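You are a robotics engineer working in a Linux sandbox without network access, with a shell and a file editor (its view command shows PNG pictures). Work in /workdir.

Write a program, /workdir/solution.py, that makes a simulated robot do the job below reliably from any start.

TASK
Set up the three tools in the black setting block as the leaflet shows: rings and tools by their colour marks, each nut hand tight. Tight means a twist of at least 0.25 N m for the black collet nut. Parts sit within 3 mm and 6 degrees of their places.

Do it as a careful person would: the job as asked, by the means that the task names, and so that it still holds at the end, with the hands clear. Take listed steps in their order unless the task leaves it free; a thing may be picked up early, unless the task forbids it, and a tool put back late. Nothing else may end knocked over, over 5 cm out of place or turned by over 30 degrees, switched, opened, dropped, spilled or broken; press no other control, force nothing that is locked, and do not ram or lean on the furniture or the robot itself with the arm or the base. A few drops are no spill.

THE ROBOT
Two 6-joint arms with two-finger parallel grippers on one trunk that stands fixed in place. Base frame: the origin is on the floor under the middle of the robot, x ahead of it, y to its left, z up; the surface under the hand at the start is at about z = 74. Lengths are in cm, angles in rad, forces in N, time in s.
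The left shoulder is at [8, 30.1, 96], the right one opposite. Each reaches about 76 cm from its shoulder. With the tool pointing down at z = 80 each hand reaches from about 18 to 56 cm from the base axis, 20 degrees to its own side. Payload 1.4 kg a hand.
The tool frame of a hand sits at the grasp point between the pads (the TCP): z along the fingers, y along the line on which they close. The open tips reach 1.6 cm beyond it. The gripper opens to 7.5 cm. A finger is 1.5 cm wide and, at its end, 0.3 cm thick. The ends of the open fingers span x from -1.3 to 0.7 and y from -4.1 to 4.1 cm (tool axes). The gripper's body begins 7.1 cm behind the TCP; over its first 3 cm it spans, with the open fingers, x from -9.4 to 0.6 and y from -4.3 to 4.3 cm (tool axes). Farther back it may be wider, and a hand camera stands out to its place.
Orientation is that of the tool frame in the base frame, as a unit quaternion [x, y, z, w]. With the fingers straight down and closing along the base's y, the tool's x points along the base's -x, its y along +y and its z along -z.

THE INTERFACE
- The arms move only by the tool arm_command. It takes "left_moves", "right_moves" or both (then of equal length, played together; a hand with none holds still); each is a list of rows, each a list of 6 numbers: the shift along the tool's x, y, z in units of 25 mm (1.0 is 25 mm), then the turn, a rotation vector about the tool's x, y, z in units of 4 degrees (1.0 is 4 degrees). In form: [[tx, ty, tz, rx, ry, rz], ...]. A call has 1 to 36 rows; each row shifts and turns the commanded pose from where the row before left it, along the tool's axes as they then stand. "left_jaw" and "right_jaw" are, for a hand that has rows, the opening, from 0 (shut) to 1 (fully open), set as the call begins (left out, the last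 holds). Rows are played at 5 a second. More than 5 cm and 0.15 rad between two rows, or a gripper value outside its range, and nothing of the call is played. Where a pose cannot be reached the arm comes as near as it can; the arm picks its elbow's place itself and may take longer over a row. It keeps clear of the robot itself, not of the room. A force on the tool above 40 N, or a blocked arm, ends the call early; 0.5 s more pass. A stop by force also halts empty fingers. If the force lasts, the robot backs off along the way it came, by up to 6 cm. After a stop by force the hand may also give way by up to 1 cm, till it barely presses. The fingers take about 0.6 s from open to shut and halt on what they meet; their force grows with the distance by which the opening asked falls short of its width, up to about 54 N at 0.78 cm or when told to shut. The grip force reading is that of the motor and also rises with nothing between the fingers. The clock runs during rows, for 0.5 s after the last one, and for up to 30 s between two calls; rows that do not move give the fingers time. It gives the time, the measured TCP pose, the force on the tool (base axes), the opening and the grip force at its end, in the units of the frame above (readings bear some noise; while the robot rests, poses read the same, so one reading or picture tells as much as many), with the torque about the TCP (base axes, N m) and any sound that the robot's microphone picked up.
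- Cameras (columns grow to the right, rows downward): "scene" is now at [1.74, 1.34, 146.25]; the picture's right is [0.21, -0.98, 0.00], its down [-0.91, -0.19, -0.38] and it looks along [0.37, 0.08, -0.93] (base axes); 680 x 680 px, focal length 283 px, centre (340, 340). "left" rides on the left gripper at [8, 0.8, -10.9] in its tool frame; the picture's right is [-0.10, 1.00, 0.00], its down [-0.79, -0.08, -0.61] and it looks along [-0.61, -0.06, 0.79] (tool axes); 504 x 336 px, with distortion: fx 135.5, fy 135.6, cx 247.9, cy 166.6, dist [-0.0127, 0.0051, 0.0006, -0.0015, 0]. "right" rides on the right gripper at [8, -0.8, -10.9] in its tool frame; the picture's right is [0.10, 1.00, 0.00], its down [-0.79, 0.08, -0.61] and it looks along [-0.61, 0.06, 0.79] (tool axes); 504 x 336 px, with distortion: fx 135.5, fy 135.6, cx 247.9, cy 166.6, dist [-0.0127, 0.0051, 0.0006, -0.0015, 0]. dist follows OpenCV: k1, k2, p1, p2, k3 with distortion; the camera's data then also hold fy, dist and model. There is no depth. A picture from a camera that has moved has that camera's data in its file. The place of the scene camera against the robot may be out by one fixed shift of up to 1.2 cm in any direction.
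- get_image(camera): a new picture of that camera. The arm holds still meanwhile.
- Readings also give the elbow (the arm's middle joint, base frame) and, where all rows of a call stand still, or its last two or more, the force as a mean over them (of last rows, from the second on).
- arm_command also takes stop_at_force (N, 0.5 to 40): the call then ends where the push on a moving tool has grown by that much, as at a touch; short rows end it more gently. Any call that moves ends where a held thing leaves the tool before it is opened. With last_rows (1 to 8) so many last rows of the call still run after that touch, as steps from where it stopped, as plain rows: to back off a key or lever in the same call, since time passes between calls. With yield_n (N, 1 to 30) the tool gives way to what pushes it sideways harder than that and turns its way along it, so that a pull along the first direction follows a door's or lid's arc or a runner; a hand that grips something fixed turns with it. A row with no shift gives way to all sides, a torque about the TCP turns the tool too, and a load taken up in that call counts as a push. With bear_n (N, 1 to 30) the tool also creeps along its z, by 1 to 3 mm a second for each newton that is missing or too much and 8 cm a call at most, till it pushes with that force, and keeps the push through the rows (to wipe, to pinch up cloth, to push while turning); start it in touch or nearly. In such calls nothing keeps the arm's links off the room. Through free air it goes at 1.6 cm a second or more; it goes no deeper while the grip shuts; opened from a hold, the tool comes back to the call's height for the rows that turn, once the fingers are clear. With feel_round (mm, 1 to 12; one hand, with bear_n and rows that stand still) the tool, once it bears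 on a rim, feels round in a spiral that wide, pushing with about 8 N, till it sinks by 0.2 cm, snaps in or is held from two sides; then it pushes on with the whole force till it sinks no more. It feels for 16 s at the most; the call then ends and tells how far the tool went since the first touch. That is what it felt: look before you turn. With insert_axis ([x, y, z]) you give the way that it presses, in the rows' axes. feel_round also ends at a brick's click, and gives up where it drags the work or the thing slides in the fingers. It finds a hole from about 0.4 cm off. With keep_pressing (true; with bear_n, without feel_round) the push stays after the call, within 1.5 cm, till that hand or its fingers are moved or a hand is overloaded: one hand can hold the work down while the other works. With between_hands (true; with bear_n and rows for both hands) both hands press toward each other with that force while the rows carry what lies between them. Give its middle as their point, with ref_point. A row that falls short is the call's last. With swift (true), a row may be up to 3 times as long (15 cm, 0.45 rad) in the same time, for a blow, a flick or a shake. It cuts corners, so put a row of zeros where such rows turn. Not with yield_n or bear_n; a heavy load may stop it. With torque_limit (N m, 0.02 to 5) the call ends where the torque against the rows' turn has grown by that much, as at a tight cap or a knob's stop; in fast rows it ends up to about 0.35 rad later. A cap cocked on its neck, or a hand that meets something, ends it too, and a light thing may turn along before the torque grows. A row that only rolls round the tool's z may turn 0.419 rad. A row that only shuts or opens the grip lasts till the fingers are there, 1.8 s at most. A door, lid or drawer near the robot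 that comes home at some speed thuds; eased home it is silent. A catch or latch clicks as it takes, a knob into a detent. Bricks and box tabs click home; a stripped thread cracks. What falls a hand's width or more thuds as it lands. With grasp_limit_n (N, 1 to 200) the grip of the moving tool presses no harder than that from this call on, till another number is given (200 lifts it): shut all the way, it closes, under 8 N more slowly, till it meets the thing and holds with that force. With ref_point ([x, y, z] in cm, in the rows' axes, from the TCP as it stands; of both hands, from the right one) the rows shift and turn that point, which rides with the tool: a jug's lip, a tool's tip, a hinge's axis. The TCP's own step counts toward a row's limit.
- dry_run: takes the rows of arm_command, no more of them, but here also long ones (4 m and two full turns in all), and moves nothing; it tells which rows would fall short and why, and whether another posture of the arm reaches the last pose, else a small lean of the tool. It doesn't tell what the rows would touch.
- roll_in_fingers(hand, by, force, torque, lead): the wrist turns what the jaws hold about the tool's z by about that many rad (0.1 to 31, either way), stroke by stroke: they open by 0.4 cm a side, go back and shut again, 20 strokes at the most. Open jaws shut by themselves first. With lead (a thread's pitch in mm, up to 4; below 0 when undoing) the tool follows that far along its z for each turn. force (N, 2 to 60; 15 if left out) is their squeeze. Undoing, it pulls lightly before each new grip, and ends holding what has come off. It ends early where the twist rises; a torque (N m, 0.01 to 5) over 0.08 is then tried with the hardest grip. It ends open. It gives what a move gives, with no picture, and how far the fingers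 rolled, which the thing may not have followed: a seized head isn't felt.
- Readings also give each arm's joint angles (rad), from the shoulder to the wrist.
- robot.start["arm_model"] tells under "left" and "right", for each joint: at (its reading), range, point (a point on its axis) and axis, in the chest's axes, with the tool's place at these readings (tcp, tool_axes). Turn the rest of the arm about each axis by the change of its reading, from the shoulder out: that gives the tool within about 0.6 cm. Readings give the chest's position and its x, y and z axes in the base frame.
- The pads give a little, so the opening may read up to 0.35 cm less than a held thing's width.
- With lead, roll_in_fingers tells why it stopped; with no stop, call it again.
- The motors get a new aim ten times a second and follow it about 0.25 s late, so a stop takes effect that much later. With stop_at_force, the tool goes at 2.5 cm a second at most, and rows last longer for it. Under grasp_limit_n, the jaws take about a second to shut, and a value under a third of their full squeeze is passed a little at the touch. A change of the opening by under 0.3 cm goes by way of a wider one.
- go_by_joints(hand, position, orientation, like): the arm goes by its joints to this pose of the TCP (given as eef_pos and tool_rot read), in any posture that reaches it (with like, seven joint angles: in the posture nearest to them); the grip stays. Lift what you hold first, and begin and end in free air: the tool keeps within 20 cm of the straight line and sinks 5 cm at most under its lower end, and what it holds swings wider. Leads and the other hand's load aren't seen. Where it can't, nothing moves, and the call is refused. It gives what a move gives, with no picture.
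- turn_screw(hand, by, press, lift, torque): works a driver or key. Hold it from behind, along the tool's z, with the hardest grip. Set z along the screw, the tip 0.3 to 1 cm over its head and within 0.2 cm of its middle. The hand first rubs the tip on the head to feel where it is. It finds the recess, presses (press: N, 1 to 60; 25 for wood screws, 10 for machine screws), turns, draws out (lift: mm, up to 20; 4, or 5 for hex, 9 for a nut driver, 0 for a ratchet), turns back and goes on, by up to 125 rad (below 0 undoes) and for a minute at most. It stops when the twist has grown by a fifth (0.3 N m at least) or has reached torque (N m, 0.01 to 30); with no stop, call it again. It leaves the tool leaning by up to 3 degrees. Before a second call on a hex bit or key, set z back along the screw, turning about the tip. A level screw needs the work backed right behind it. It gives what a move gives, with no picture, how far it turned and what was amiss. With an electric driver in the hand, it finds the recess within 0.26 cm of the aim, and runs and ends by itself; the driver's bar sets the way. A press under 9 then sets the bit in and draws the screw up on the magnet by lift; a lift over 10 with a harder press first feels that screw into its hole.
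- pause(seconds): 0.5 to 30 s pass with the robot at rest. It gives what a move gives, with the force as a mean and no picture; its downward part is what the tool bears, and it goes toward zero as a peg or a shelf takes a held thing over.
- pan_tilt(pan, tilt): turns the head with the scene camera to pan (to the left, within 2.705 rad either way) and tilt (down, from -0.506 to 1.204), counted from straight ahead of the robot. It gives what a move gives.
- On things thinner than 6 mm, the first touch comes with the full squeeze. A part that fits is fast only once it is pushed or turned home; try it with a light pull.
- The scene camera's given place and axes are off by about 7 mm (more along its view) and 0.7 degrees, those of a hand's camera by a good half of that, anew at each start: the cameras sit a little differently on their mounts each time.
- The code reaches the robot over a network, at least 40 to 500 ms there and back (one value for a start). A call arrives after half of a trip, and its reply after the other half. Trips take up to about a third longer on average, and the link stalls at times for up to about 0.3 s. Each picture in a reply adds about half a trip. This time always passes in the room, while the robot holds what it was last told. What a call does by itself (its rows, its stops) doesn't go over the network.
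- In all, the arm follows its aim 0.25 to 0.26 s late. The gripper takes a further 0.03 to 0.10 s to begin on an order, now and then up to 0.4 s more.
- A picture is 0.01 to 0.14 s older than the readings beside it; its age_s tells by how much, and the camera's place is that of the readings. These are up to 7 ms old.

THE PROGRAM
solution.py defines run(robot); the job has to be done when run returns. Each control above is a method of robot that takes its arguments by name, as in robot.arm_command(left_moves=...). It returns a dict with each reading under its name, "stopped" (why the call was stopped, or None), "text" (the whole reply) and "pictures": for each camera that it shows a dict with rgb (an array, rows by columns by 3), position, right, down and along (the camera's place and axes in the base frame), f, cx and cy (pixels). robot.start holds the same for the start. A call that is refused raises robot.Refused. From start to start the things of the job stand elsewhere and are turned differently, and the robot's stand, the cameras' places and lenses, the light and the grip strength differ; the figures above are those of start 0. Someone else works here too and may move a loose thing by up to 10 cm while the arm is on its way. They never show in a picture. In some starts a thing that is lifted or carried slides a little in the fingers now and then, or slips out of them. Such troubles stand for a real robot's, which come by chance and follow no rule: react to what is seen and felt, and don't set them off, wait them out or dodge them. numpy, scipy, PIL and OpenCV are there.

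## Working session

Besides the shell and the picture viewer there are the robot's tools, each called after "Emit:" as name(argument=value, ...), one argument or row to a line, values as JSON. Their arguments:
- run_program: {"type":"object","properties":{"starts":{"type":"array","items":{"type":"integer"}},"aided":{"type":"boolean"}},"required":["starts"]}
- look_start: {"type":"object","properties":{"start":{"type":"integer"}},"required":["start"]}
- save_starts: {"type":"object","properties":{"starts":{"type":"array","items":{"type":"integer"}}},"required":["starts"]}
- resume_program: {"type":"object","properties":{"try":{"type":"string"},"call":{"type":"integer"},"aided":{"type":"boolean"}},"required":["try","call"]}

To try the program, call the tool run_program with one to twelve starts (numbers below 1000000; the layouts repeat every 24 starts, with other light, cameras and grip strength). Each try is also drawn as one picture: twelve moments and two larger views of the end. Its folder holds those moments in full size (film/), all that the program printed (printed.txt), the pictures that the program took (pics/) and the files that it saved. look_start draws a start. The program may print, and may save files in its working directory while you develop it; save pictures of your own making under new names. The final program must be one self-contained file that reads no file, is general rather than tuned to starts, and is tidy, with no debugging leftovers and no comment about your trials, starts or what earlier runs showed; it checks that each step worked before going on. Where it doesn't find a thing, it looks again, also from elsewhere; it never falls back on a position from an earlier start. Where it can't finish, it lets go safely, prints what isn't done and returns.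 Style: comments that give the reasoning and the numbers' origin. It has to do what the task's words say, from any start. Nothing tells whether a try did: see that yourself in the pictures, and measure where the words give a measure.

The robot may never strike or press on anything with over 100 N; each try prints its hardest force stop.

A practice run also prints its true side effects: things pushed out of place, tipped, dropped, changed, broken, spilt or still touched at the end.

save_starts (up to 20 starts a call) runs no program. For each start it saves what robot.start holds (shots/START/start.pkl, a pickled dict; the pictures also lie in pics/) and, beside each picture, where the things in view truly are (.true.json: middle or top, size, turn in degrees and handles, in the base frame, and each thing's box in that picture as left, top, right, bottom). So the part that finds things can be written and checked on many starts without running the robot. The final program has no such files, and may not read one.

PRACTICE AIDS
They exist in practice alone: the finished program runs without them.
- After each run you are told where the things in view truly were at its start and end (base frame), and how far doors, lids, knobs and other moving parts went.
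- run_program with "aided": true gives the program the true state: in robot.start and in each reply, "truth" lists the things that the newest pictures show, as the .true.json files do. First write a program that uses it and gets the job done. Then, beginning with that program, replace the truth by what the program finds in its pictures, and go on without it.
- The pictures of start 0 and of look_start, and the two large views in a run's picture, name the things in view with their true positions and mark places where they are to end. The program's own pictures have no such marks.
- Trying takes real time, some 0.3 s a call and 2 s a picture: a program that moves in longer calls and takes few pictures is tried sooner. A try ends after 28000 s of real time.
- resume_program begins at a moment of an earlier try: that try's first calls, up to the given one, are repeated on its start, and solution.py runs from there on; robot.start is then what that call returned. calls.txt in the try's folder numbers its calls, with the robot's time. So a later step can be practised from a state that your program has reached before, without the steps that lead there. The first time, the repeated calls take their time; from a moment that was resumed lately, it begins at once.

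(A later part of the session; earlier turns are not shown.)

Emit:
run_program(
  starts=[1039,1016,1017,1018,1019,1020],
)

```text
start 1039: the program ran to its end; ended at 1672 s after 738 calls; force stops 0; side effects: none; picture: runs/061_start1039/film.png
truly, at the start (base frame, cm): bare collet chuck middle [56.2, 30.4, 78.9], turned -19.0 degrees; red marker ring middle [40.2, 25.2, 74.7], turned 62.0 degrees; spring collet middle [47.4, 5.6, 75.7], turned 158.0 degrees; twist drill middle [66.8, -32.5, 80.2], turned -22.0 degrees; bare collet chuck middle [69.8, 31.2, 78.9], turned 155.0 degrees; yellow marker ring middle [51.8, 17.7, 74.7], turned -19.0 degrees; spring collet middle [56.3, -38.9, 75.7], turned -148.0 degrees; countersink middle [48.1, -29.2, 78.3], turned -152.0 degrees; bare collet chuck middle [74.6, 42.4, 78.9], turned 179.0 degrees; green marker ring middle [43.5, 41.4, 74.7], turned -60.0 degrees; spring collet middle [47.7, -7.3, 75.7], turned 178.0 degrees; edge finder middle [68.8, -27.4, 80.1], turned -22.0 degrees; black collet nut middle [40.1, 7.6, 75.2], turned -170.0 degrees; black collet nut middle [41.7, -6.2, 75.2], turned -160.0 degrees; black collet nut middle [44.9, -22.5, 75.2], turned 49.0 degrees; aluminium gripper finger middle [43.9, 50.9, 77.1], turned -90.0 degrees
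truly, at the end (base frame, cm): bare collet chuck middle [59.4, 13.9, 79.9], turned -90.0 degrees; red marker ring middle [59.4, 13.9, 81.5], turned 101.0 degrees; twist drill middle [59.4, 13.9, 88.1], turned 20.0 degrees; bare collet chuck middle [59.4, -6.1, 79.9], turned 90.0 degrees; yellow marker ring middle [59.4, 3.9, 81.5], turned -37.0 degrees; countersink middle [59.4, 3.9, 86.7], turned -5.0 degrees; bare collet chuck middle [59.4, 3.9, 79.9], turned 90.0 degrees; green marker ring middle [59.4, -6.1, 81.5], turned -60.0 degrees; edge finder middle [59.4, -6.1, 88.0], turned 18.0 degrees; black collet nut middle [59.4, 3.9, 85.1], turned 177.0 degrees; black collet nut middle [59.4, 13.9, 85.1], turned -140.0 degrees; black collet nut middle [59.4, -6.1, 85.1], turned 75.0 degrees; aluminium gripper finger middle [43.9, 57.9, 77.1], turned -90.0 degrees; aluminium gripper finger middle [43.9, 50.9, 77.1], turned -90.0 degrees; toothed steel jaw middle [43.9, 69.0, 76.2], turned -90.0 degrees; brass bush middle [43.9, -54.1, 75.0], turned -90.0 degrees
truly, parts that move: white box right front ear turns from 90 (shut) to 0 (open) degrees: -0 at the start, -0 to -0 on the way, -0 at the end
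Looking again: the collet nut isn't where it was seen
Looking again: stopped in row 14 (left hand): the held thing left the tool; the commanded pose is now the measured one
Looking again: stopped in row 7 (right hand): the held thing left the tool; the commanded pose is now the measured one
Looking again: stopped in row 7 (right hand): the held thing left the tool; the commanded pose is now the measured one
All three tools are set up.

start 1016: the program ran to its end; ended at 1258 s after 515 calls; force stops 0; side effects: none; picture: runs/061_start1016/film.png
truly, at the start (base frame, cm): bare collet chuck middle [66.2, 23.0, 78.9], turned 58.0 degrees; red marker ring middle [49.5, 8.6, 74.7], turned -23.0 degrees; spring collet middle [50.9, -36.8, 75.7], turned -6.0 degrees; twist drill middle [57.4, -44.3, 80.2], turned -8.0 degrees; bare collet chuck middle [34.8, -13.0, 78.9], turned -15.0 degrees; yellow marker ring middle [37.5, -0.5, 74.7], turned 2.0 degrees; spring collet middle [40.4, -39.7, 75.7], turned 19.0 degrees; countersink middle [48.8, -53.6, 78.3], turned -171.0 degrees; bare collet chuck middle [57.5, 33.1, 78.9], turned -170.0 degrees; green marker ring middle [40.4, 19.5, 74.7], turned -92.0 degrees; spring collet middle [51.7, -44.2, 75.7], turned -169.0 degrees; edge finder middle [58.2, -38.8, 80.1], turned -8.0 degrees; black collet nut middle [42.1, -25.4, 75.2], turned -16.0 degrees; black collet nut middle [34.0, -21.8, 75.2], turned 28.0 degrees; black collet nut middle [31.4, -44.5, 75.2], turned -155.0 degrees; square flange middle [37.9, -60.1, 74.8], turned -95.0 degrees
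truly, at the end (base frame, cm): bare collet chuck middle [49.4, -1.1, 79.9], turned 90.0 degrees; red marker ring middle [49.4, -1.1, 81.5], turned 16.0 degrees; twist drill middle [49.4, -1.0, 88.1], turned 41.0 degrees; bare collet chuck middle [49.4, -21.1, 79.9], turned -90.0 degrees; yellow marker ring middle [49.3, -11.1, 81.5], turned -16.0 degrees; countersink middle [49.3, -11.1, 86.7], turned -121.0 degrees; bare collet chuck middle [49.4, -11.1, 79.9], turned 90.0 degrees; green marker ring middle [49.4, -21.1, 81.5], turned -132.0 degrees; edge finder middle [49.4, -21.0, 88.0], turned 12.0 degrees; black collet nut middle [49.4, -11.1, 85.1], turned -24.0 degrees; black collet nut middle [49.4, -1.1, 85.1], turned 25.0 degrees; black collet nut middle [49.4, -21.1, 85.1], turned -134.0 degrees; square flange middle [37.9, -60.1, 74.8], turned -95.0 degrees; toothed steel jaw middle [33.9, 65.0, 76.2], turned -90.0 degrees; brass bush middle [33.9, -69.1, 75.0], turned -90.0 degrees; spacer middle [42.9, -69.1, 74.8], turned -90.0 degrees
All three tools are set up.

start 1017: the program ran to its end; ended at 1160 s after 529 calls; force stops 0; side effects: none; picture: runs/061_start1017/film.png
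truly, at the start (base frame, cm): bare collet chuck middle [55.3, 18.4, 78.9], turned -155.0 degrees; red marker ring middle [37.0, 9.6, 74.7], turned 8.0 degrees; spring collet middle [70.5, -44.3, 75.7], turned 81.0 degrees; twist drill middle [57.6, -49.7, 80.2], turned -8.0 degrees; bare collet chuck middle [35.9, -13.8, 78.9], turned -130.0 degrees; yellow marker ring middle [37.0, -5.0, 74.7], turned 95.0 degrees; spring collet middle [45.2, -25.8, 75.7], turned -145.0 degrees; countersink middle [61.6, -15.0, 78.3], turned -88.0 degrees; bare collet chuck middle [58.2, 9.0, 78.9], turned -103.0 degrees; green marker ring middle [45.5, 8.6, 74.7], turned 138.0 degrees; spring collet middle [37.1, -48.1, 75.7], turned -31.0 degrees; edge finder middle [58.3, -44.2, 80.1], turned -8.0 degrees; black collet nut middle [38.4, -27.9, 75.2], turned 142.0 degrees; black collet nut middle [36.1, -39.1, 75.2], turned -50.0 degrees; black collet nut middle [43.4, -40.4, 75.2], turned 156.0 degrees; aluminium gripper finger middle [38.9, 37.9, 77.1], turned -90.0 degrees
truly, at the end (base frame, cm): bare collet chuck middle [54.4, -6.1, 79.9], turned -90.0 degrees; red marker ring middle [54.4, -6.2, 81.5], turned -13.0 degrees; spring collet middle [54.4, -6.1, 84.1], turned 130.0 degrees; twist drill middle [54.4, -6.1, 88.1], turned 42.0 degrees; bare collet chuck middle [54.4, -16.1, 79.9], turned -91.0 degrees; yellow marker ring middle [54.4, -16.1, 81.5], turned 74.0 degrees; countersink middle [54.5, -16.2, 86.7], turned -89.0 degrees; bare collet chuck middle [54.4, -26.1, 79.9], turned -90.0 degrees; green marker ring middle [54.4, -26.1, 81.5], turned 106.0 degrees; edge finder middle [54.4, -26.0, 88.0], turned 13.0 degrees; black collet nut middle [54.4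, -16.1, 85.1], turned -177.0 degrees; black collet nut middle [54.4, -26.1, 85.1], turned -50.0 degrees; black collet nut middle [54.4, -6.1, 85.1], turned 177.0 degrees; toothed steel jaw middle [38.9, 60.0, 76.2], turned -90.0 degrees; square flange middle [42.9, -65.1, 74.8], turned -95.0 degrees; toothed steel jaw middle [38.9, 49.0, 76.2], turned -90.0 degrees
All three tools are set up.

start 1018: the program ran to its end; ended at 1188 s after 518 calls; force stops 0; side effects: none; picture: runs/061_start1018/film.png
truly, at the start (base frame, cm): bare collet chuck middle [57.7, 14.3, 78.9], turned -62.0 degrees; red marker ring middle [40.3, 17.9, 74.7], turned -166.0 degrees; spring collet middle [43.8, -41.3, 75.7], turned -39.0 degrees; twist drill middle [57.7, -34.5, 80.2], turned 18.0 degrees; bare collet chuck middle [60.5, 35.4, 78.9], turned 73.0 degrees; yellow marker ring middle [38.7, 1.1, 74.7], turned -111.0 degrees; spring collet middle [29.9, -4.5, 75.7], turned 115.0 degrees; countersink middle [59.5, 1.5, 78.3], turned 169.0 degrees; bare collet chuck middle [36.9, 37.4, 78.9], turned -60.0 degrees; green marker ring middle [52.5, 29.0, 74.7], turned -83.0 degrees; spring collet middle [42.1, -16.8, 75.7], turned 176.0 degrees; edge finder middle [56.0, -29.2, 80.1], turned 18.0 degrees; black collet nut middle [37.7, -8.4, 75.2], turned 1.0 degrees; black collet nut middle [33.3, -17.4, 75.2], turned -136.0 degrees; black collet nut middle [33.6, -34.8, 75.2], turned 3.0 degrees; aluminium gripper finger middle [33.9, 45.9, 77.1], turned -90.0 degrees
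truly, at the end (base frame, cm): bare collet chuck middle [49.4, -11.1, 79.9], turned -90.0 degrees; red marker ring middle [49.5, 8.9, 81.5], turned -177.0 degrees; twist drill middle [49.5, 8.9, 88.1], turned 69.0 degrees; bare collet chuck middle [49.4, -1.1, 79.9], turned 89.0 degrees; yellow marker ring middle [49.4, -1.1, 81.5], turned -105.0 degrees; countersink middle [49.4, -1.1, 86.7], turned 139.0 degrees; bare collet chuck middle [49.4, 8.9, 79.9], turned -91.0 degrees; green marker ring middle [49.4, -11.1, 81.5], turned -122.0 degrees; edge finder middle [49.4, -11.1, 88.0], turned 49.0 degrees; black collet nut middle [49.4, -1.1, 85.1], turned -26.0 degrees; black collet nut middle [49.4, 8.9, 85.1], turned -175.0 degrees; black collet nut middle [49.4, -11.1, 85.1], turned 105.0 degrees; aluminium gripper finger middle [33.9, 52.9, 77.1], turned -90.0 degrees; spacer middle [42.9, -59.1, 74.8], turned -90.0 degrees; brass bush middle [33.9, -59.1, 75.0], turned -90.0 degrees; toothed steel jaw middle [33.9, 64.0, 76.2], turned -90.0 degrees
All three tools are set up.

start 1019: the program ran to its end; ended at 1359 s after 525 calls; force stops 0; side effects: none; picture: runs/061_start1019/film.png
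truly, at the start (base frame, cm): bare collet chuck middle [57.7, 7.2, 78.9], turned -102.0 degrees; red marker ring middle [34.2, 14.9, 74.7], turned 77.0 degrees; spring collet middle [57.7, -50.1, 75.7], turned -122.0 degrees; twist drill middle [56.7, -29.9, 80.2], turned -11.0 degrees; bare collet chuck middle [44.0, 25.1, 78.9], turned 50.0 degrees; yellow marker ring middle [47.3, 13.8, 74.7], turned -158.0 degrees; spring collet middle [27.8, -18.9, 75.7], turned -54.0 degrees; countersink middle [40.3, -12.4, 78.3], turned -16.0 degrees; bare collet chuck middle [62.7, 20.9, 78.9], turned 42.0 degrees; green marker ring middle [32.2, 26.7, 74.7], turned 9.0 degrees; spring collet middle [39.0, -27.0, 75.7], turned 91.0 degrees; edge finder middle [57.8, -24.5, 80.1], turned -11.0 degrees; black collet nut middle [38.8, -18.8, 75.2], turned -152.0 degrees; black collet nut middle [33.8, -26.6, 75.2], turned 91.0 degrees; black collet nut middle [33.1, -43.6, 75.2], turned -103.0 degrees; aluminium gripper finger middle [33.9, 40.9, 77.1], turned -90.0 degrees
truly, at the end (base frame, cm): bare collet chuck middle [49.4, -16.1, 79.9], turned -90.0 degrees; red marker ring middle [49.4, 4.0, 81.5], turned 58.0 degrees; twist drill middle [49.4, 4.0, 88.1], turned 19.0 degrees; bare collet chuck middle [49.4, 3.9, 79.9], turned 90.0 degrees; yellow marker ring middle [49.5, -6.1, 81.5], turned -129.0 degrees; countersink middle [49.4, -6.1, 86.7], turned -4.0 degrees; bare collet chuck middle [49.4, -6.1, 79.9], turned 90.0 degrees; green marker ring middle [49.4, -16.0, 81.5], turned -39.0 degrees; edge finder middle [49.4, -16.1, 88.0], turned 9.0 degrees; black collet nut middle [49.4, -6.1, 85.1], turned 148.0 degrees; black collet nut middle [49.4, 3.9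, 85.1], turned 7.0 degrees; black collet nut middle [49.4, -16.1, 85.1], turned -80.0 degrees; toothed steel jaw middle [33.9, 59.0, 76.2], turned -90.0 degrees; brass bush middle [33.9, -64.1, 75.0], turned -90.0 degrees; spacer middle [42.9, -64.1, 74.8], turned -90.0 degrees; toothed steel jaw middle [33.9, 70.0, 76.2], turned -90.0 degrees
All three tools are set up.

start 1020: the program ran to its end; ended at 1472 s after 618 calls; force stops 0; side effects: none; picture: runs/061_start1020/film.png
truly, at the start (base frame, cm): bare collet chuck middle [51.7, 31.6, 78.9], turned -29.0 degrees; red marker ring middle [41.0, 26.5, 74.7], turned -106.0 degrees; spring collet middle [68.6, 6.8, 75.7], turned -138.0 degrees; twist drill middle [67.9, -21.6, 80.2], turned 4.0 degrees; bare collet chuck middle [75.2, 37.3, 78.9], turned 19.0 degrees; yellow marker ring middle [50.7, 15.5, 74.7], turned -135.0 degrees; spring collet middle [47.9, -19.3, 75.7], turned 9.0 degrees; countersink middle [50.3, -31.2, 78.3], turned 10.0 degrees; bare collet chuck middle [60.2, 50.2, 78.9], turned 11.0 degrees; green marker ring middle [49.1, 41.8, 74.7], turned -114.0 degrees; spring collet middle [48.3, 6.3, 75.7], turned -135.0 degrees; edge finder middle [67.5, -16.1, 80.1], turned 4.0 degrees; black collet nut middle [41.4, 4.7, 75.2], turned -166.0 degrees; black collet nut middle [40.8, -5.9, 75.2], turned -164.0 degrees; black collet nut middle [39.4, -20.0, 75.2], turned 99.0 degrees; brass bush middle [43.9, -49.1, 75.0], turned -90.0 degrees
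truly, at the end (base frame, cm): bare collet chuck middle [59.4, -1.1, 79.9], turned -91.0 degrees; red marker ring middle [59.4, 18.9, 81.5], turned -75.0 degrees; twist drill middle [59.4, 18.9, 88.1], turned 38.0 degrees; bare collet chuck middle [59.4, 18.9, 79.9], turned -91.0 degrees; yellow marker ring middle [59.4, 9.0, 81.5], turned -144.0 degrees; countersink middle [59.4, 9.0, 86.7], turned 80.0 degrees; bare collet chuck middle [59.4, 8.9, 79.9], turned -91.0 degrees; green marker ring middle [59.3, -1.1, 81.5], turned -152.0 degrees; edge finder middle [59.3, -1.1, 88.0], turned 23.0 degrees; black collet nut middle [59.4, 18.9, 85.1], turned -153.0 degrees; black collet nut middle [59.4, 8.9, 85.1], turned -151.0 degrees; black collet nut middle [59.4, -1.1, 85.1], turned 42.0 degrees; aluminium gripper finger middle [43.9, 62.9, 77.1], turned -90.0 degrees; aluminium gripper finger middle [43.9, 55.9, 77.1], turned -90.0 degrees; white box right front ear middle [43.8, -65.2, 74.1], turned to -0.0 degrees (shut 90.0, open 0.0); toothed steel jaw middle [43.9, 74.0, 76.2], turned -90.0 degrees
truly, parts that move: white box right front ear turns from 90 (shut) to 0 (open) degrees: -0 at the start, -0 to -0 on the way, -0 at the end
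All three tools are set up.
```

Emit:
run_program(
  starts=[1022,1023,1025,1028,1029,1030],
)

```text
start 1022: the program ran to its end; ended at 1391 s after 578 calls; force stops 0; side effects: none; picture: runs/062_start1022/film.png
truly, at the start (base frame, cm): bare collet chuck middle [54.4, 24.2, 78.9], turned 125.0 degrees; red marker ring middle [36.1, 13.5, 74.7], turned 141.0 degrees; spring collet middle [44.3, 10.5, 75.7], turned -39.0 degrees; twist drill middle [62.4, -36.6, 80.2], turned -6.0 degrees; bare collet chuck middle [57.2, 36.0, 78.9], turned -20.0 degrees; yellow marker ring middle [37.9, 1.4, 74.7], turned -58.0 degrees; spring collet middle [48.3, -42.5, 75.7], turned 3.0 degrees; countersink middle [40.6, -19.2, 78.3], turned -27.0 degrees; bare collet chuck middle [43.8, 27.4, 78.9], turned 23.0 degrees; green marker ring middle [35.0, 28.5, 74.7], turned 79.0 degrees; spring collet middle [34.2, -22.0, 75.7], turned -50.0 degrees; edge finder middle [63.0, -31.1, 80.1], turned -6.0 degrees; black collet nut middle [45.2, -12.5, 75.2], turned -74.0 degrees; black collet nut middle [37.1, -6.7, 75.2], turned 123.0 degrees; black collet nut middle [36.8, -34.8, 75.2], turned -102.0 degrees; collet stand middle [50.9, -29.1, 74.8], turned -90.0 degrees
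truly, at the end (base frame, cm): bare collet chuck middle [54.4, -1.1, 79.9], turned 89.0 degrees; red marker ring middle [54.4, 8.9, 81.5], turned 133.0 degrees; twist drill middle [54.3, 8.9, 88.1], turned 45.0 degrees; bare collet chuck middle [54.4, 8.9, 79.9], turned -90.0 degrees; yellow marker ring middle [54.4, -1.1, 81.5], turned -68.0 degrees; countersink middle [54.4, -1.1, 86.7], turned 3.0 degrees; bare collet chuck middle [54.4, -11.1, 79.9], turned -90.0 degrees; green marker ring middle [54.4, -11.1, 81.5], turned 32.0 degrees; edge finder middle [54.4, -11.1, 88.0], turned 25.0 degrees; black collet nut middle [54.4, -1.1, 85.1], turned -83.0 degrees; black collet nut middle [54.4, 8.9, 85.1], turned 132.0 degrees; black collet nut middle [54.4, -11.1, 85.1], turned -18.0 degrees; aluminium gripper finger middle [38.9, 52.9, 77.1], turned -90.0 degrees; toothed steel jaw middle [38.9, 64.0, 76.2], turned -90.0 degrees; brass bush middle [38.9, -59.1, 75.0], turned -90.0 degrees; aluminium gripper finger middle [38.9, 45.9, 77.1], turned -90.0 degrees
Looking again: stopped in row 6 (right hand): the held thing left the tool; the commanded pose is now the measured one
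All three tools are set up.

start 1023: the program ran to its end; ended at 1422 s after 644 calls; force stops 0; side effects: none; picture: runs/062_start1023/film.png
truly, at the start (base frame, cm): bare collet chuck middle [47.7, 28.7, 78.9], turned 103.0 degrees; red marker ring middle [43.4, 18.9, 74.7], turned -93.0 degrees; spring collet middle [42.8, -26.2, 75.7], turned -127.0 degrees; twist drill middle [65.9, -29.6, 80.2], turned 0.0 degrees; bare collet chuck middle [48.7, -5.6, 78.9], turned -172.0 degrees; yellow marker ring middle [52.0, 20.8, 74.7], turned 91.0 degrees; spring collet middle [50.2, -12.8, 75.7], turned 153.0 degrees; countersink middle [72.5, -31.3, 78.3], turned -79.0 degrees; bare collet chuck middle [68.3, 8.3, 78.9], turned -95.0 degrees; green marker ring middle [51.6, 38.0, 74.7], turned 21.0 degrees; spring collet middle [46.7, -37.4, 75.7], turned -53.0 degrees; edge finder middle [65.9, -24.1, 80.1], turned 0.0 degrees; black collet nut middle [44.6, 3.0, 75.2], turned -155.0 degrees; black collet nut middle [40.8, -10.1, 75.2], turned 62.0 degrees; black collet nut middle [43.8, -18.2, 75.2], turned -171.0 degrees; brass bush middle [43.9, -54.1, 75.0], turned -90.0 degrees
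truly, at the end (base frame, cm): bare collet chuck middle [59.4, 13.9, 79.9], turned 90.0 degrees; red marker ring middle [59.4, 13.9, 81.5], turned -92.0 degrees; twist drill middle [59.4, 13.9, 88.1], turned 40.0 degrees; bare collet chuck middle [59.4, -6.1, 79.9], turned -90.0 degrees; yellow marker ring middle [59.4, 4.0, 81.5], turned 71.0 degrees; countersink middle [59.4, 3.9, 86.7], turned -49.0 degrees; bare collet chuck middle [59.4, 3.9, 79.9], turned -90.0 degrees; green marker ring middle [59.4, -6.1, 81.5], turned -49.0 degrees; edge finder middle [59.4, -6.1, 88.0], turned 21.0 degrees; black collet nut middle [59.4, -6.1, 85.1], turned 166.0 degrees; black collet nut middle [59.4, 13.9, 85.1], turned 73.0 degrees; black collet nut middle [59.4, 3.9, 85.1], turned -173.0 degrees; aluminium gripper finger middle [43.9, 57.9, 77.1], turned -90.0 degrees; aluminium gripper finger middle [43.9, 50.9, 77.1], turned -90.0 degrees; toothed steel jaw middle [43.9, 69.0, 76.2], turned -90.0 degrees; brass bush middle [43.9, -54.1, 75.0], turned -90.0 degrees
Looking again: the green ring isn't where it was seen
All three tools are set up.

start 1025: the program ran to its end; ended at 1217 s after 546 calls; force stops 0; side effects: none; picture: runs/062_start1025/film.png
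truly, at the start (base frame, cm): bare collet chuck middle [41.6, 36.4, 78.9], turned 94.0 degrees; red marker ring middle [45.4, 25.9, 74.7], turned -93.0 degrees; spring collet middle [37.6, 3.9, 75.7], turned -112.0 degrees; twist drill middle [58.3, -22.4, 80.2], turned -16.0 degrees; bare collet chuck middle [57.2, 47.1, 78.9], turned 120.0 degrees; yellow marker ring middle [35.7, 26.0, 74.7], turned -16.0 degrees; spring collet middle [40.7, -19.8, 75.7], turned -152.0 degrees; countersink middle [40.4, 19.1, 78.3], turned -64.0 degrees; bare collet chuck middle [71.8, 42.9, 78.9], turned 80.0 degrees; green marker ring middle [64.2, 36.3, 74.7], turned -91.0 degrees; spring collet middle [34.8, -26.4, 75.7], turned -20.0 degrees; edge finder middle [59.8, -17.1, 80.1], turned -16.0 degrees; black collet nut middle [42.7, 9.7, 75.2], turned 81.0 degrees; black collet nut middle [33.3, -1.7, 75.2], turned 79.0 degrees; black collet nut middle [39.6, -13.1, 75.2], turned 159.0 degrees; brass bush middle [38.9, -44.1, 75.0], turned -90.0 degrees
truly, at the end (base frame, cm): bare collet chuck middle [54.4, 23.9, 79.9], turned 90.0 degrees; red marker ring middle [54.4, 23.9, 81.5], turned -63.0 degrees; twist drill middle [54.3, 23.9, 88.1], turned 24.0 degrees; bare collet chuck middle [54.4, 13.9, 79.9], turned 90.0 degrees; yellow marker ring middle [54.4, 14.0, 81.5], turned 28.0 degrees; countersink middle [54.4, 14.0, 86.7], turned -64.0 degrees; bare collet chuck middle [54.4, 3.9, 79.9], turned 90.0 degrees; green marker ring middle [54.4, 3.8, 81.5], turned -128.0 degrees; edge finder middle [54.4, 3.9, 88.0], turned 12.0 degrees; black collet nut middle [54.4, 23.9, 85.1], turned 82.0 degrees; black collet nut middle [54.4, 13.9, 85.1], turned 89.0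 degrees; black collet nut middle [54.4, 3.9, 85.1], turned 161.0 degrees; aluminium gripper finger middle [38.9, 60.9, 77.1], turned -90.0 degrees; aluminium gripper finger middle [38.9, 67.9, 77.1], turned -90.0 degrees; white box right front ear middle [38.8, -60.2, 74.1], turned to -0.0 degrees (shut 90.0, open 0.0); blue gripper cover middle [49.9, 66.9, 75.6], turned -90.0 degrees
truly, parts that move: white box right front ear turns from 90 (shut) to 0 (open) degrees: -0 at the start, -0 to -0 on the way, -0 at the end
All three tools are set up.

start 1028: the program ran to its end; ended at 1426 s after 561 calls; force stops 0; side effects: none; picture: runs/062_start1028/film.png
truly, at the start (base frame, cm): bare collet chuck middle [38.1, 36.1, 78.9], turned -106.0 degrees; red marker ring middle [38.2, 18.9, 74.7], turned 84.0 degrees; spring collet middle [33.4, -9.3, 75.7], turned 159.0 degrees; twist drill middle [62.7, -26.5, 80.2], turned -5.0 degrees; bare collet chuck middle [49.0, 29.1, 78.9], turned -171.0 degrees; yellow marker ring middle [45.1, 9.1, 74.7], turned -122.0 degrees; spring collet middle [45.4, -21.0, 75.7], turned -168.0 degrees; countersink middle [62.4, -1.1, 78.3], turned -80.0 degrees; bare collet chuck middle [60.5, 24.3, 78.9], turned 54.0 degrees; green marker ring middle [41.2, 27.3, 74.7], turned -1.0 degrees; spring collet middle [69.8, -27.1, 75.7], turned 74.0 degrees; edge finder middle [63.2, -21.0, 80.1], turned -5.0 degrees; black collet nut middle [45.8, -10.1, 75.2], turned 3.0 degrees; black collet nut middle [37.3, -16.0, 75.2], turned -150.0 degrees; black collet nut middle [41.4, -38.9, 75.2], turned -84.0 degrees; aluminium gripper finger middle [38.9, 45.9, 77.1], turned -90.0 degrees
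truly, at the end (base frame, cm): bare collet chuck middle [54.4, 8.9, 79.9], turned -90.0 degrees; red marker ring middle [54.4, 8.9, 81.5], turned 44.0 degrees; twist drill middle [54.3, 8.9, 88.1], turned 25.0 degrees; bare collet chuck middle [54.4, -11.1, 79.9], turned 90.0 degrees; yellow marker ring middle [54.4, -1.1, 81.5], turned -133.0 degrees; countersink middle [54.4, -1.1, 86.7], turned -79.0 degrees; bare collet chuck middle [54.4, -1.1, 79.9], turned 89.0 degrees; green marker ring middle [54.5, -11.1, 81.5], turned -121.0 degrees; edge finder middle [54.4, -11.1, 88.0], turned 26.0 degrees; black collet nut middle [54.4, -1.1, 85.1], turned 2.0 degrees; black collet nut middle [54.4, 8.9, 85.1], turned -133.0 degrees; black collet nut middle [54.4, -11.1, 85.1], turned -74.0 degrees; aluminium gripper finger middle [38.9, 52.9, 77.1], turned -90.0 degrees; toothed steel jaw middle [38.9, 64.0, 76.2], turned -90.0 degrees; brass bush middle [38.9, -59.1, 75.0], turned -90.0 degrees; spacer middle [47.9, -59.1, 74.8], turned -90.0 degrees
All three tools are set up.

start 1029: the program ran to its end; ended at 1313 s after 549 calls; force stops 0; side effects: none; picture: runs/062_start1029/film.png
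truly, at the start (base frame, cm): bare collet chuck middle [59.0, 51.1, 78.9], turned -109.0 degrees; red marker ring middle [41.8, 36.7, 74.7], turned -158.0 degrees; spring collet middle [47.5, -25.0, 75.7], turned -81.0 degrees; twist drill middle [61.1, -22.7, 80.2], turned -18.0 degrees; bare collet chuck middle [36.8, 48.0, 78.9], turned -175.0 degrees; yellow marker ring middle [41.7, 24.6, 74.7], turned 24.0 degrees; spring collet middle [45.3, 6.6, 75.7], turned 89.0 degrees; countersink middle [62.4, -5.7, 78.3], turned -154.0 degrees; bare collet chuck middle [61.9, 20.3, 78.9], turned -73.0 degrees; green marker ring middle [53.0, 38.5, 74.7], turned 150.0 degrees; spring collet middle [38.2, 6.1, 75.7], turned 13.0 degrees; edge finder middle [62.8, -17.4, 80.1], turned -18.0 degrees; black collet nut middle [41.0, 12.1, 75.2], turned 90.0 degrees; black collet nut middle [36.3, -5.9, 75.2], turned -4.0 degrees; black collet nut middle [42.1, -12.6, 75.2], turned -154.0 degrees; brass bush middle [38.9, -44.1, 75.0], turned -90.0 degrees
truly, at the end (base frame, cm): bare collet chuck middle [54.4, 23.9, 79.9], turned -90.0 degrees; red marker ring middle [54.4, 24.0, 81.5], turned -178.0 degrees; twist drill middle [54.4, 24.0, 88.1], turned 21.0 degrees; bare collet chuck middle [54.4, 13.9, 79.9], turned 90.0 degrees; yellow marker ring middle [54.4, 13.9, 81.5], turned 15.0 degrees; countersink middle [54.4, 13.9, 86.7], turned -114.0 degrees; bare collet chuck middle [54.4, 3.9, 79.9], turned -90.0 degrees; green marker ring middle [54.4, 4.0, 81.5], turned 111.0 degrees; edge finder middle [54.4, 4.0, 88.0], turned 1.0 degrees; black collet nut middle [54.4, 23.9, 85.1], turned 91.0 degrees; black collet nut middle [54.4, 3.9, 85.1], turned -1.0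 degrees; black collet nut middle [54.4, 13.9, 85.1], turned -146.0 degrees; aluminium gripper finger middle [38.9, 60.9, 77.1], turned -90.0 degrees; aluminium gripper finger middle [38.9, 67.9, 77.1], turned -90.0 degrees; white box right front ear middle [38.8, -60.2, 74.1], turned to -0.0 degrees (shut 90.0, open 0.0); white box right side middle [38.8, -70.9, 74.1], turned to 0.0 degrees (shut 90.0, open 0.0)
truly, parts that move: white box right front ear turns from 90 (shut) to 0 (open) degrees: -0 at the start, -0 to -0 on the way, -0 at the end; white box right side turns from 90 (shut) to 0 (open) degrees: 0 at the start, 0 to 0 on the way, 0 at the end
All three tools are set up.

start 1030: the program ran to its end; ended at 1209 s after 506 calls; force stops 0; side effects: none; picture: runs/062_start1030/film.png
truly, at the start (base frame, cm): bare collet chuck middle [31.8, 28.8, 78.9], turned 152.0 degrees; red marker ring middle [34.3, 14.6, 74.7], turned -70.0 degrees; spring collet middle [62.4, -39.9, 75.7], turned -122.0 degrees; twist drill middle [55.6, -42.0, 80.2], turned 0.0 degrees; bare collet chuck middle [43.8, 35.5, 78.9], turned -132.0 degrees; yellow marker ring middle [44.9, 13.0, 74.7], turned -153.0 degrees; spring collet middle [34.6, -43.4, 75.7], turned 94.0 degrees; countersink middle [30.4, -32.9, 78.3], turned 94.0 degrees; bare collet chuck middle [55.9, 14.8, 78.9], turned -159.0 degrees; green marker ring middle [46.1, 25.8, 74.7], turned 166.0 degrees; spring collet middle [28.6, -28.0, 75.7], turned -60.0 degrees; edge finder middle [55.6, -36.5, 80.1], turned 0.0 degrees; black collet nut middle [37.6, -10.7, 75.2], turned -135.0 degrees; black collet nut middle [38.7, -21.4, 75.2], turned -19.0 degrees; black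 collet nut middle [40.1, -43.2, 75.2], turned -4.0 degrees; aluminium gripper finger middle [33.9, 40.9, 77.1], turned -90.0 degrees
truly, at the end (base frame, cm): bare collet chuck middle [49.4, -16.1, 79.9], turned 90.0 degrees; red marker ring middle [49.4, 3.9, 81.5], turned -92.0 degrees; twist drill middle [49.3, 3.9, 88.1], turned 49.0 degrees; bare collet chuck middle [49.4, 3.9, 79.9], turned -90.0 degrees; yellow marker ring middle [49.4, -6.1, 81.5], turned -153.0 degrees; countersink middle [49.3, -6.1, 86.7], turned 134.0 degrees; bare collet chuck middle [49.4, -6.1, 79.9], turned 89.0 degrees; green marker ring middle [49.3, -16.1, 81.5], turned 84.0 degrees; edge finder middle [49.3, -16.1, 88.0], turned 30.0 degrees; black collet nut middle [49.4, 3.9, 85.1], turned -135.0 degrees; black collet nut middle [49.4, -6.1, 85.1], turned -17.0 degrees; black collet nut middle [49.4, -16.1, 85.1], turned 5.0 degrees; spacer middle [42.9, -64.1, 74.8], turned -90.0 degrees; brass bush middle [33.9, -64.1, 75.0], turned -90.0 degrees; square flange middle [37.9, -55.1, 74.8], turned -95.0 degrees; toothed steel jaw middle [33.9, 59.0, 76.2], turned -90.0 degrees
All three tools are set up.
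```

```bash
cd /workdir; md5sum solution.py old/final_061.py; wc -l solution.py; ls runs | tail -15; grep -nE "open\(|truth|pickle|imwrite|\.save\(" solution.py | head
```

```text
4695a53a6e62df402da8889dbdd66d63  solution.py
4695a53a6e62df402da8889dbdd66d63  old/final_061.py
2017 solution.py
058_start1015
059_start1015
060_start1015
061_start1016
061_start1017
061_start1018
061_start1019
061_start1020
061_start1039
062_start1022
062_start1023
062_start1025
062_start1028
062_start1029
062_start1030
```

```bash
cd /workdir; ls runs/061_start1039 | head -20; for d in runs/061_* runs/062_*; do echo "== $d"; tail -n 6 $d/printed.txt; done
```

```text
calls.txt
film
film.png
pics
printed.txt
solution.py
== runs/061_start1016
All three tools are set up.
== runs/061_start1017
All three tools are set up.
== runs/061_start1018
All three tools are set up.
== runs/061_start1019
All three tools are set up.
== runs/061_start1020
All three tools are set up.
== runs/061_start1039
Looking again: the collet nut isn't where it was seen
Looking again: stopped in row 14 (left hand): the held thing left the tool; the commanded pose is now the measured one
Looking again: stopped in row 7 (right hand): the held thing left the tool; the commanded pose is now the measured one
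Looking again: stopped in row 7 (right hand): the held thing left the tool; the commanded pose is now the measured one
All three tools are set up.
== runs/062_start1022
Looking again: stopped in row 6 (right hand): the held thing left the tool; the commanded pose is now the measured one
All three tools are set up.
== runs/062_start1023
Looking again: the green ring isn't where it was seen
All three tools are set up.
== runs/062_start1025
All three tools are set up.
== runs/062_start1028
All three tools are set up.
== runs/062_start1029
All three tools are set up.
== runs/062_start1030
All three tools are set up.
```

View /workdir/runs/061_start1039/film.png

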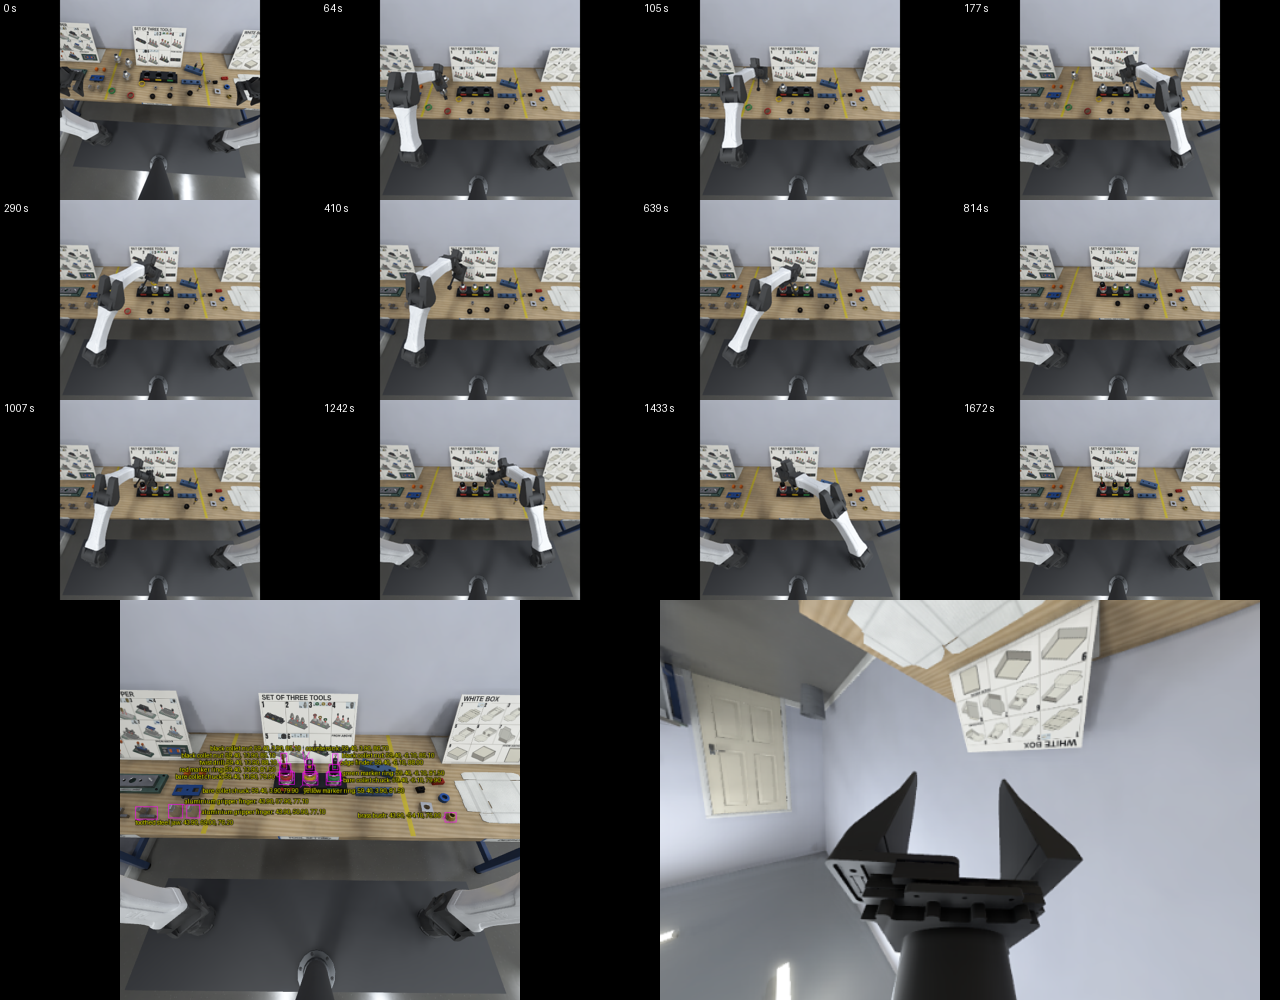

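```bash
cd /workdir; md5sum runs/061_*/solution.py runs/062_*/solution.py | awk '{print $1}' | sort | uniq -c
```

```text
     12 4695a53a6e62df402da8889dbdd66d63
```

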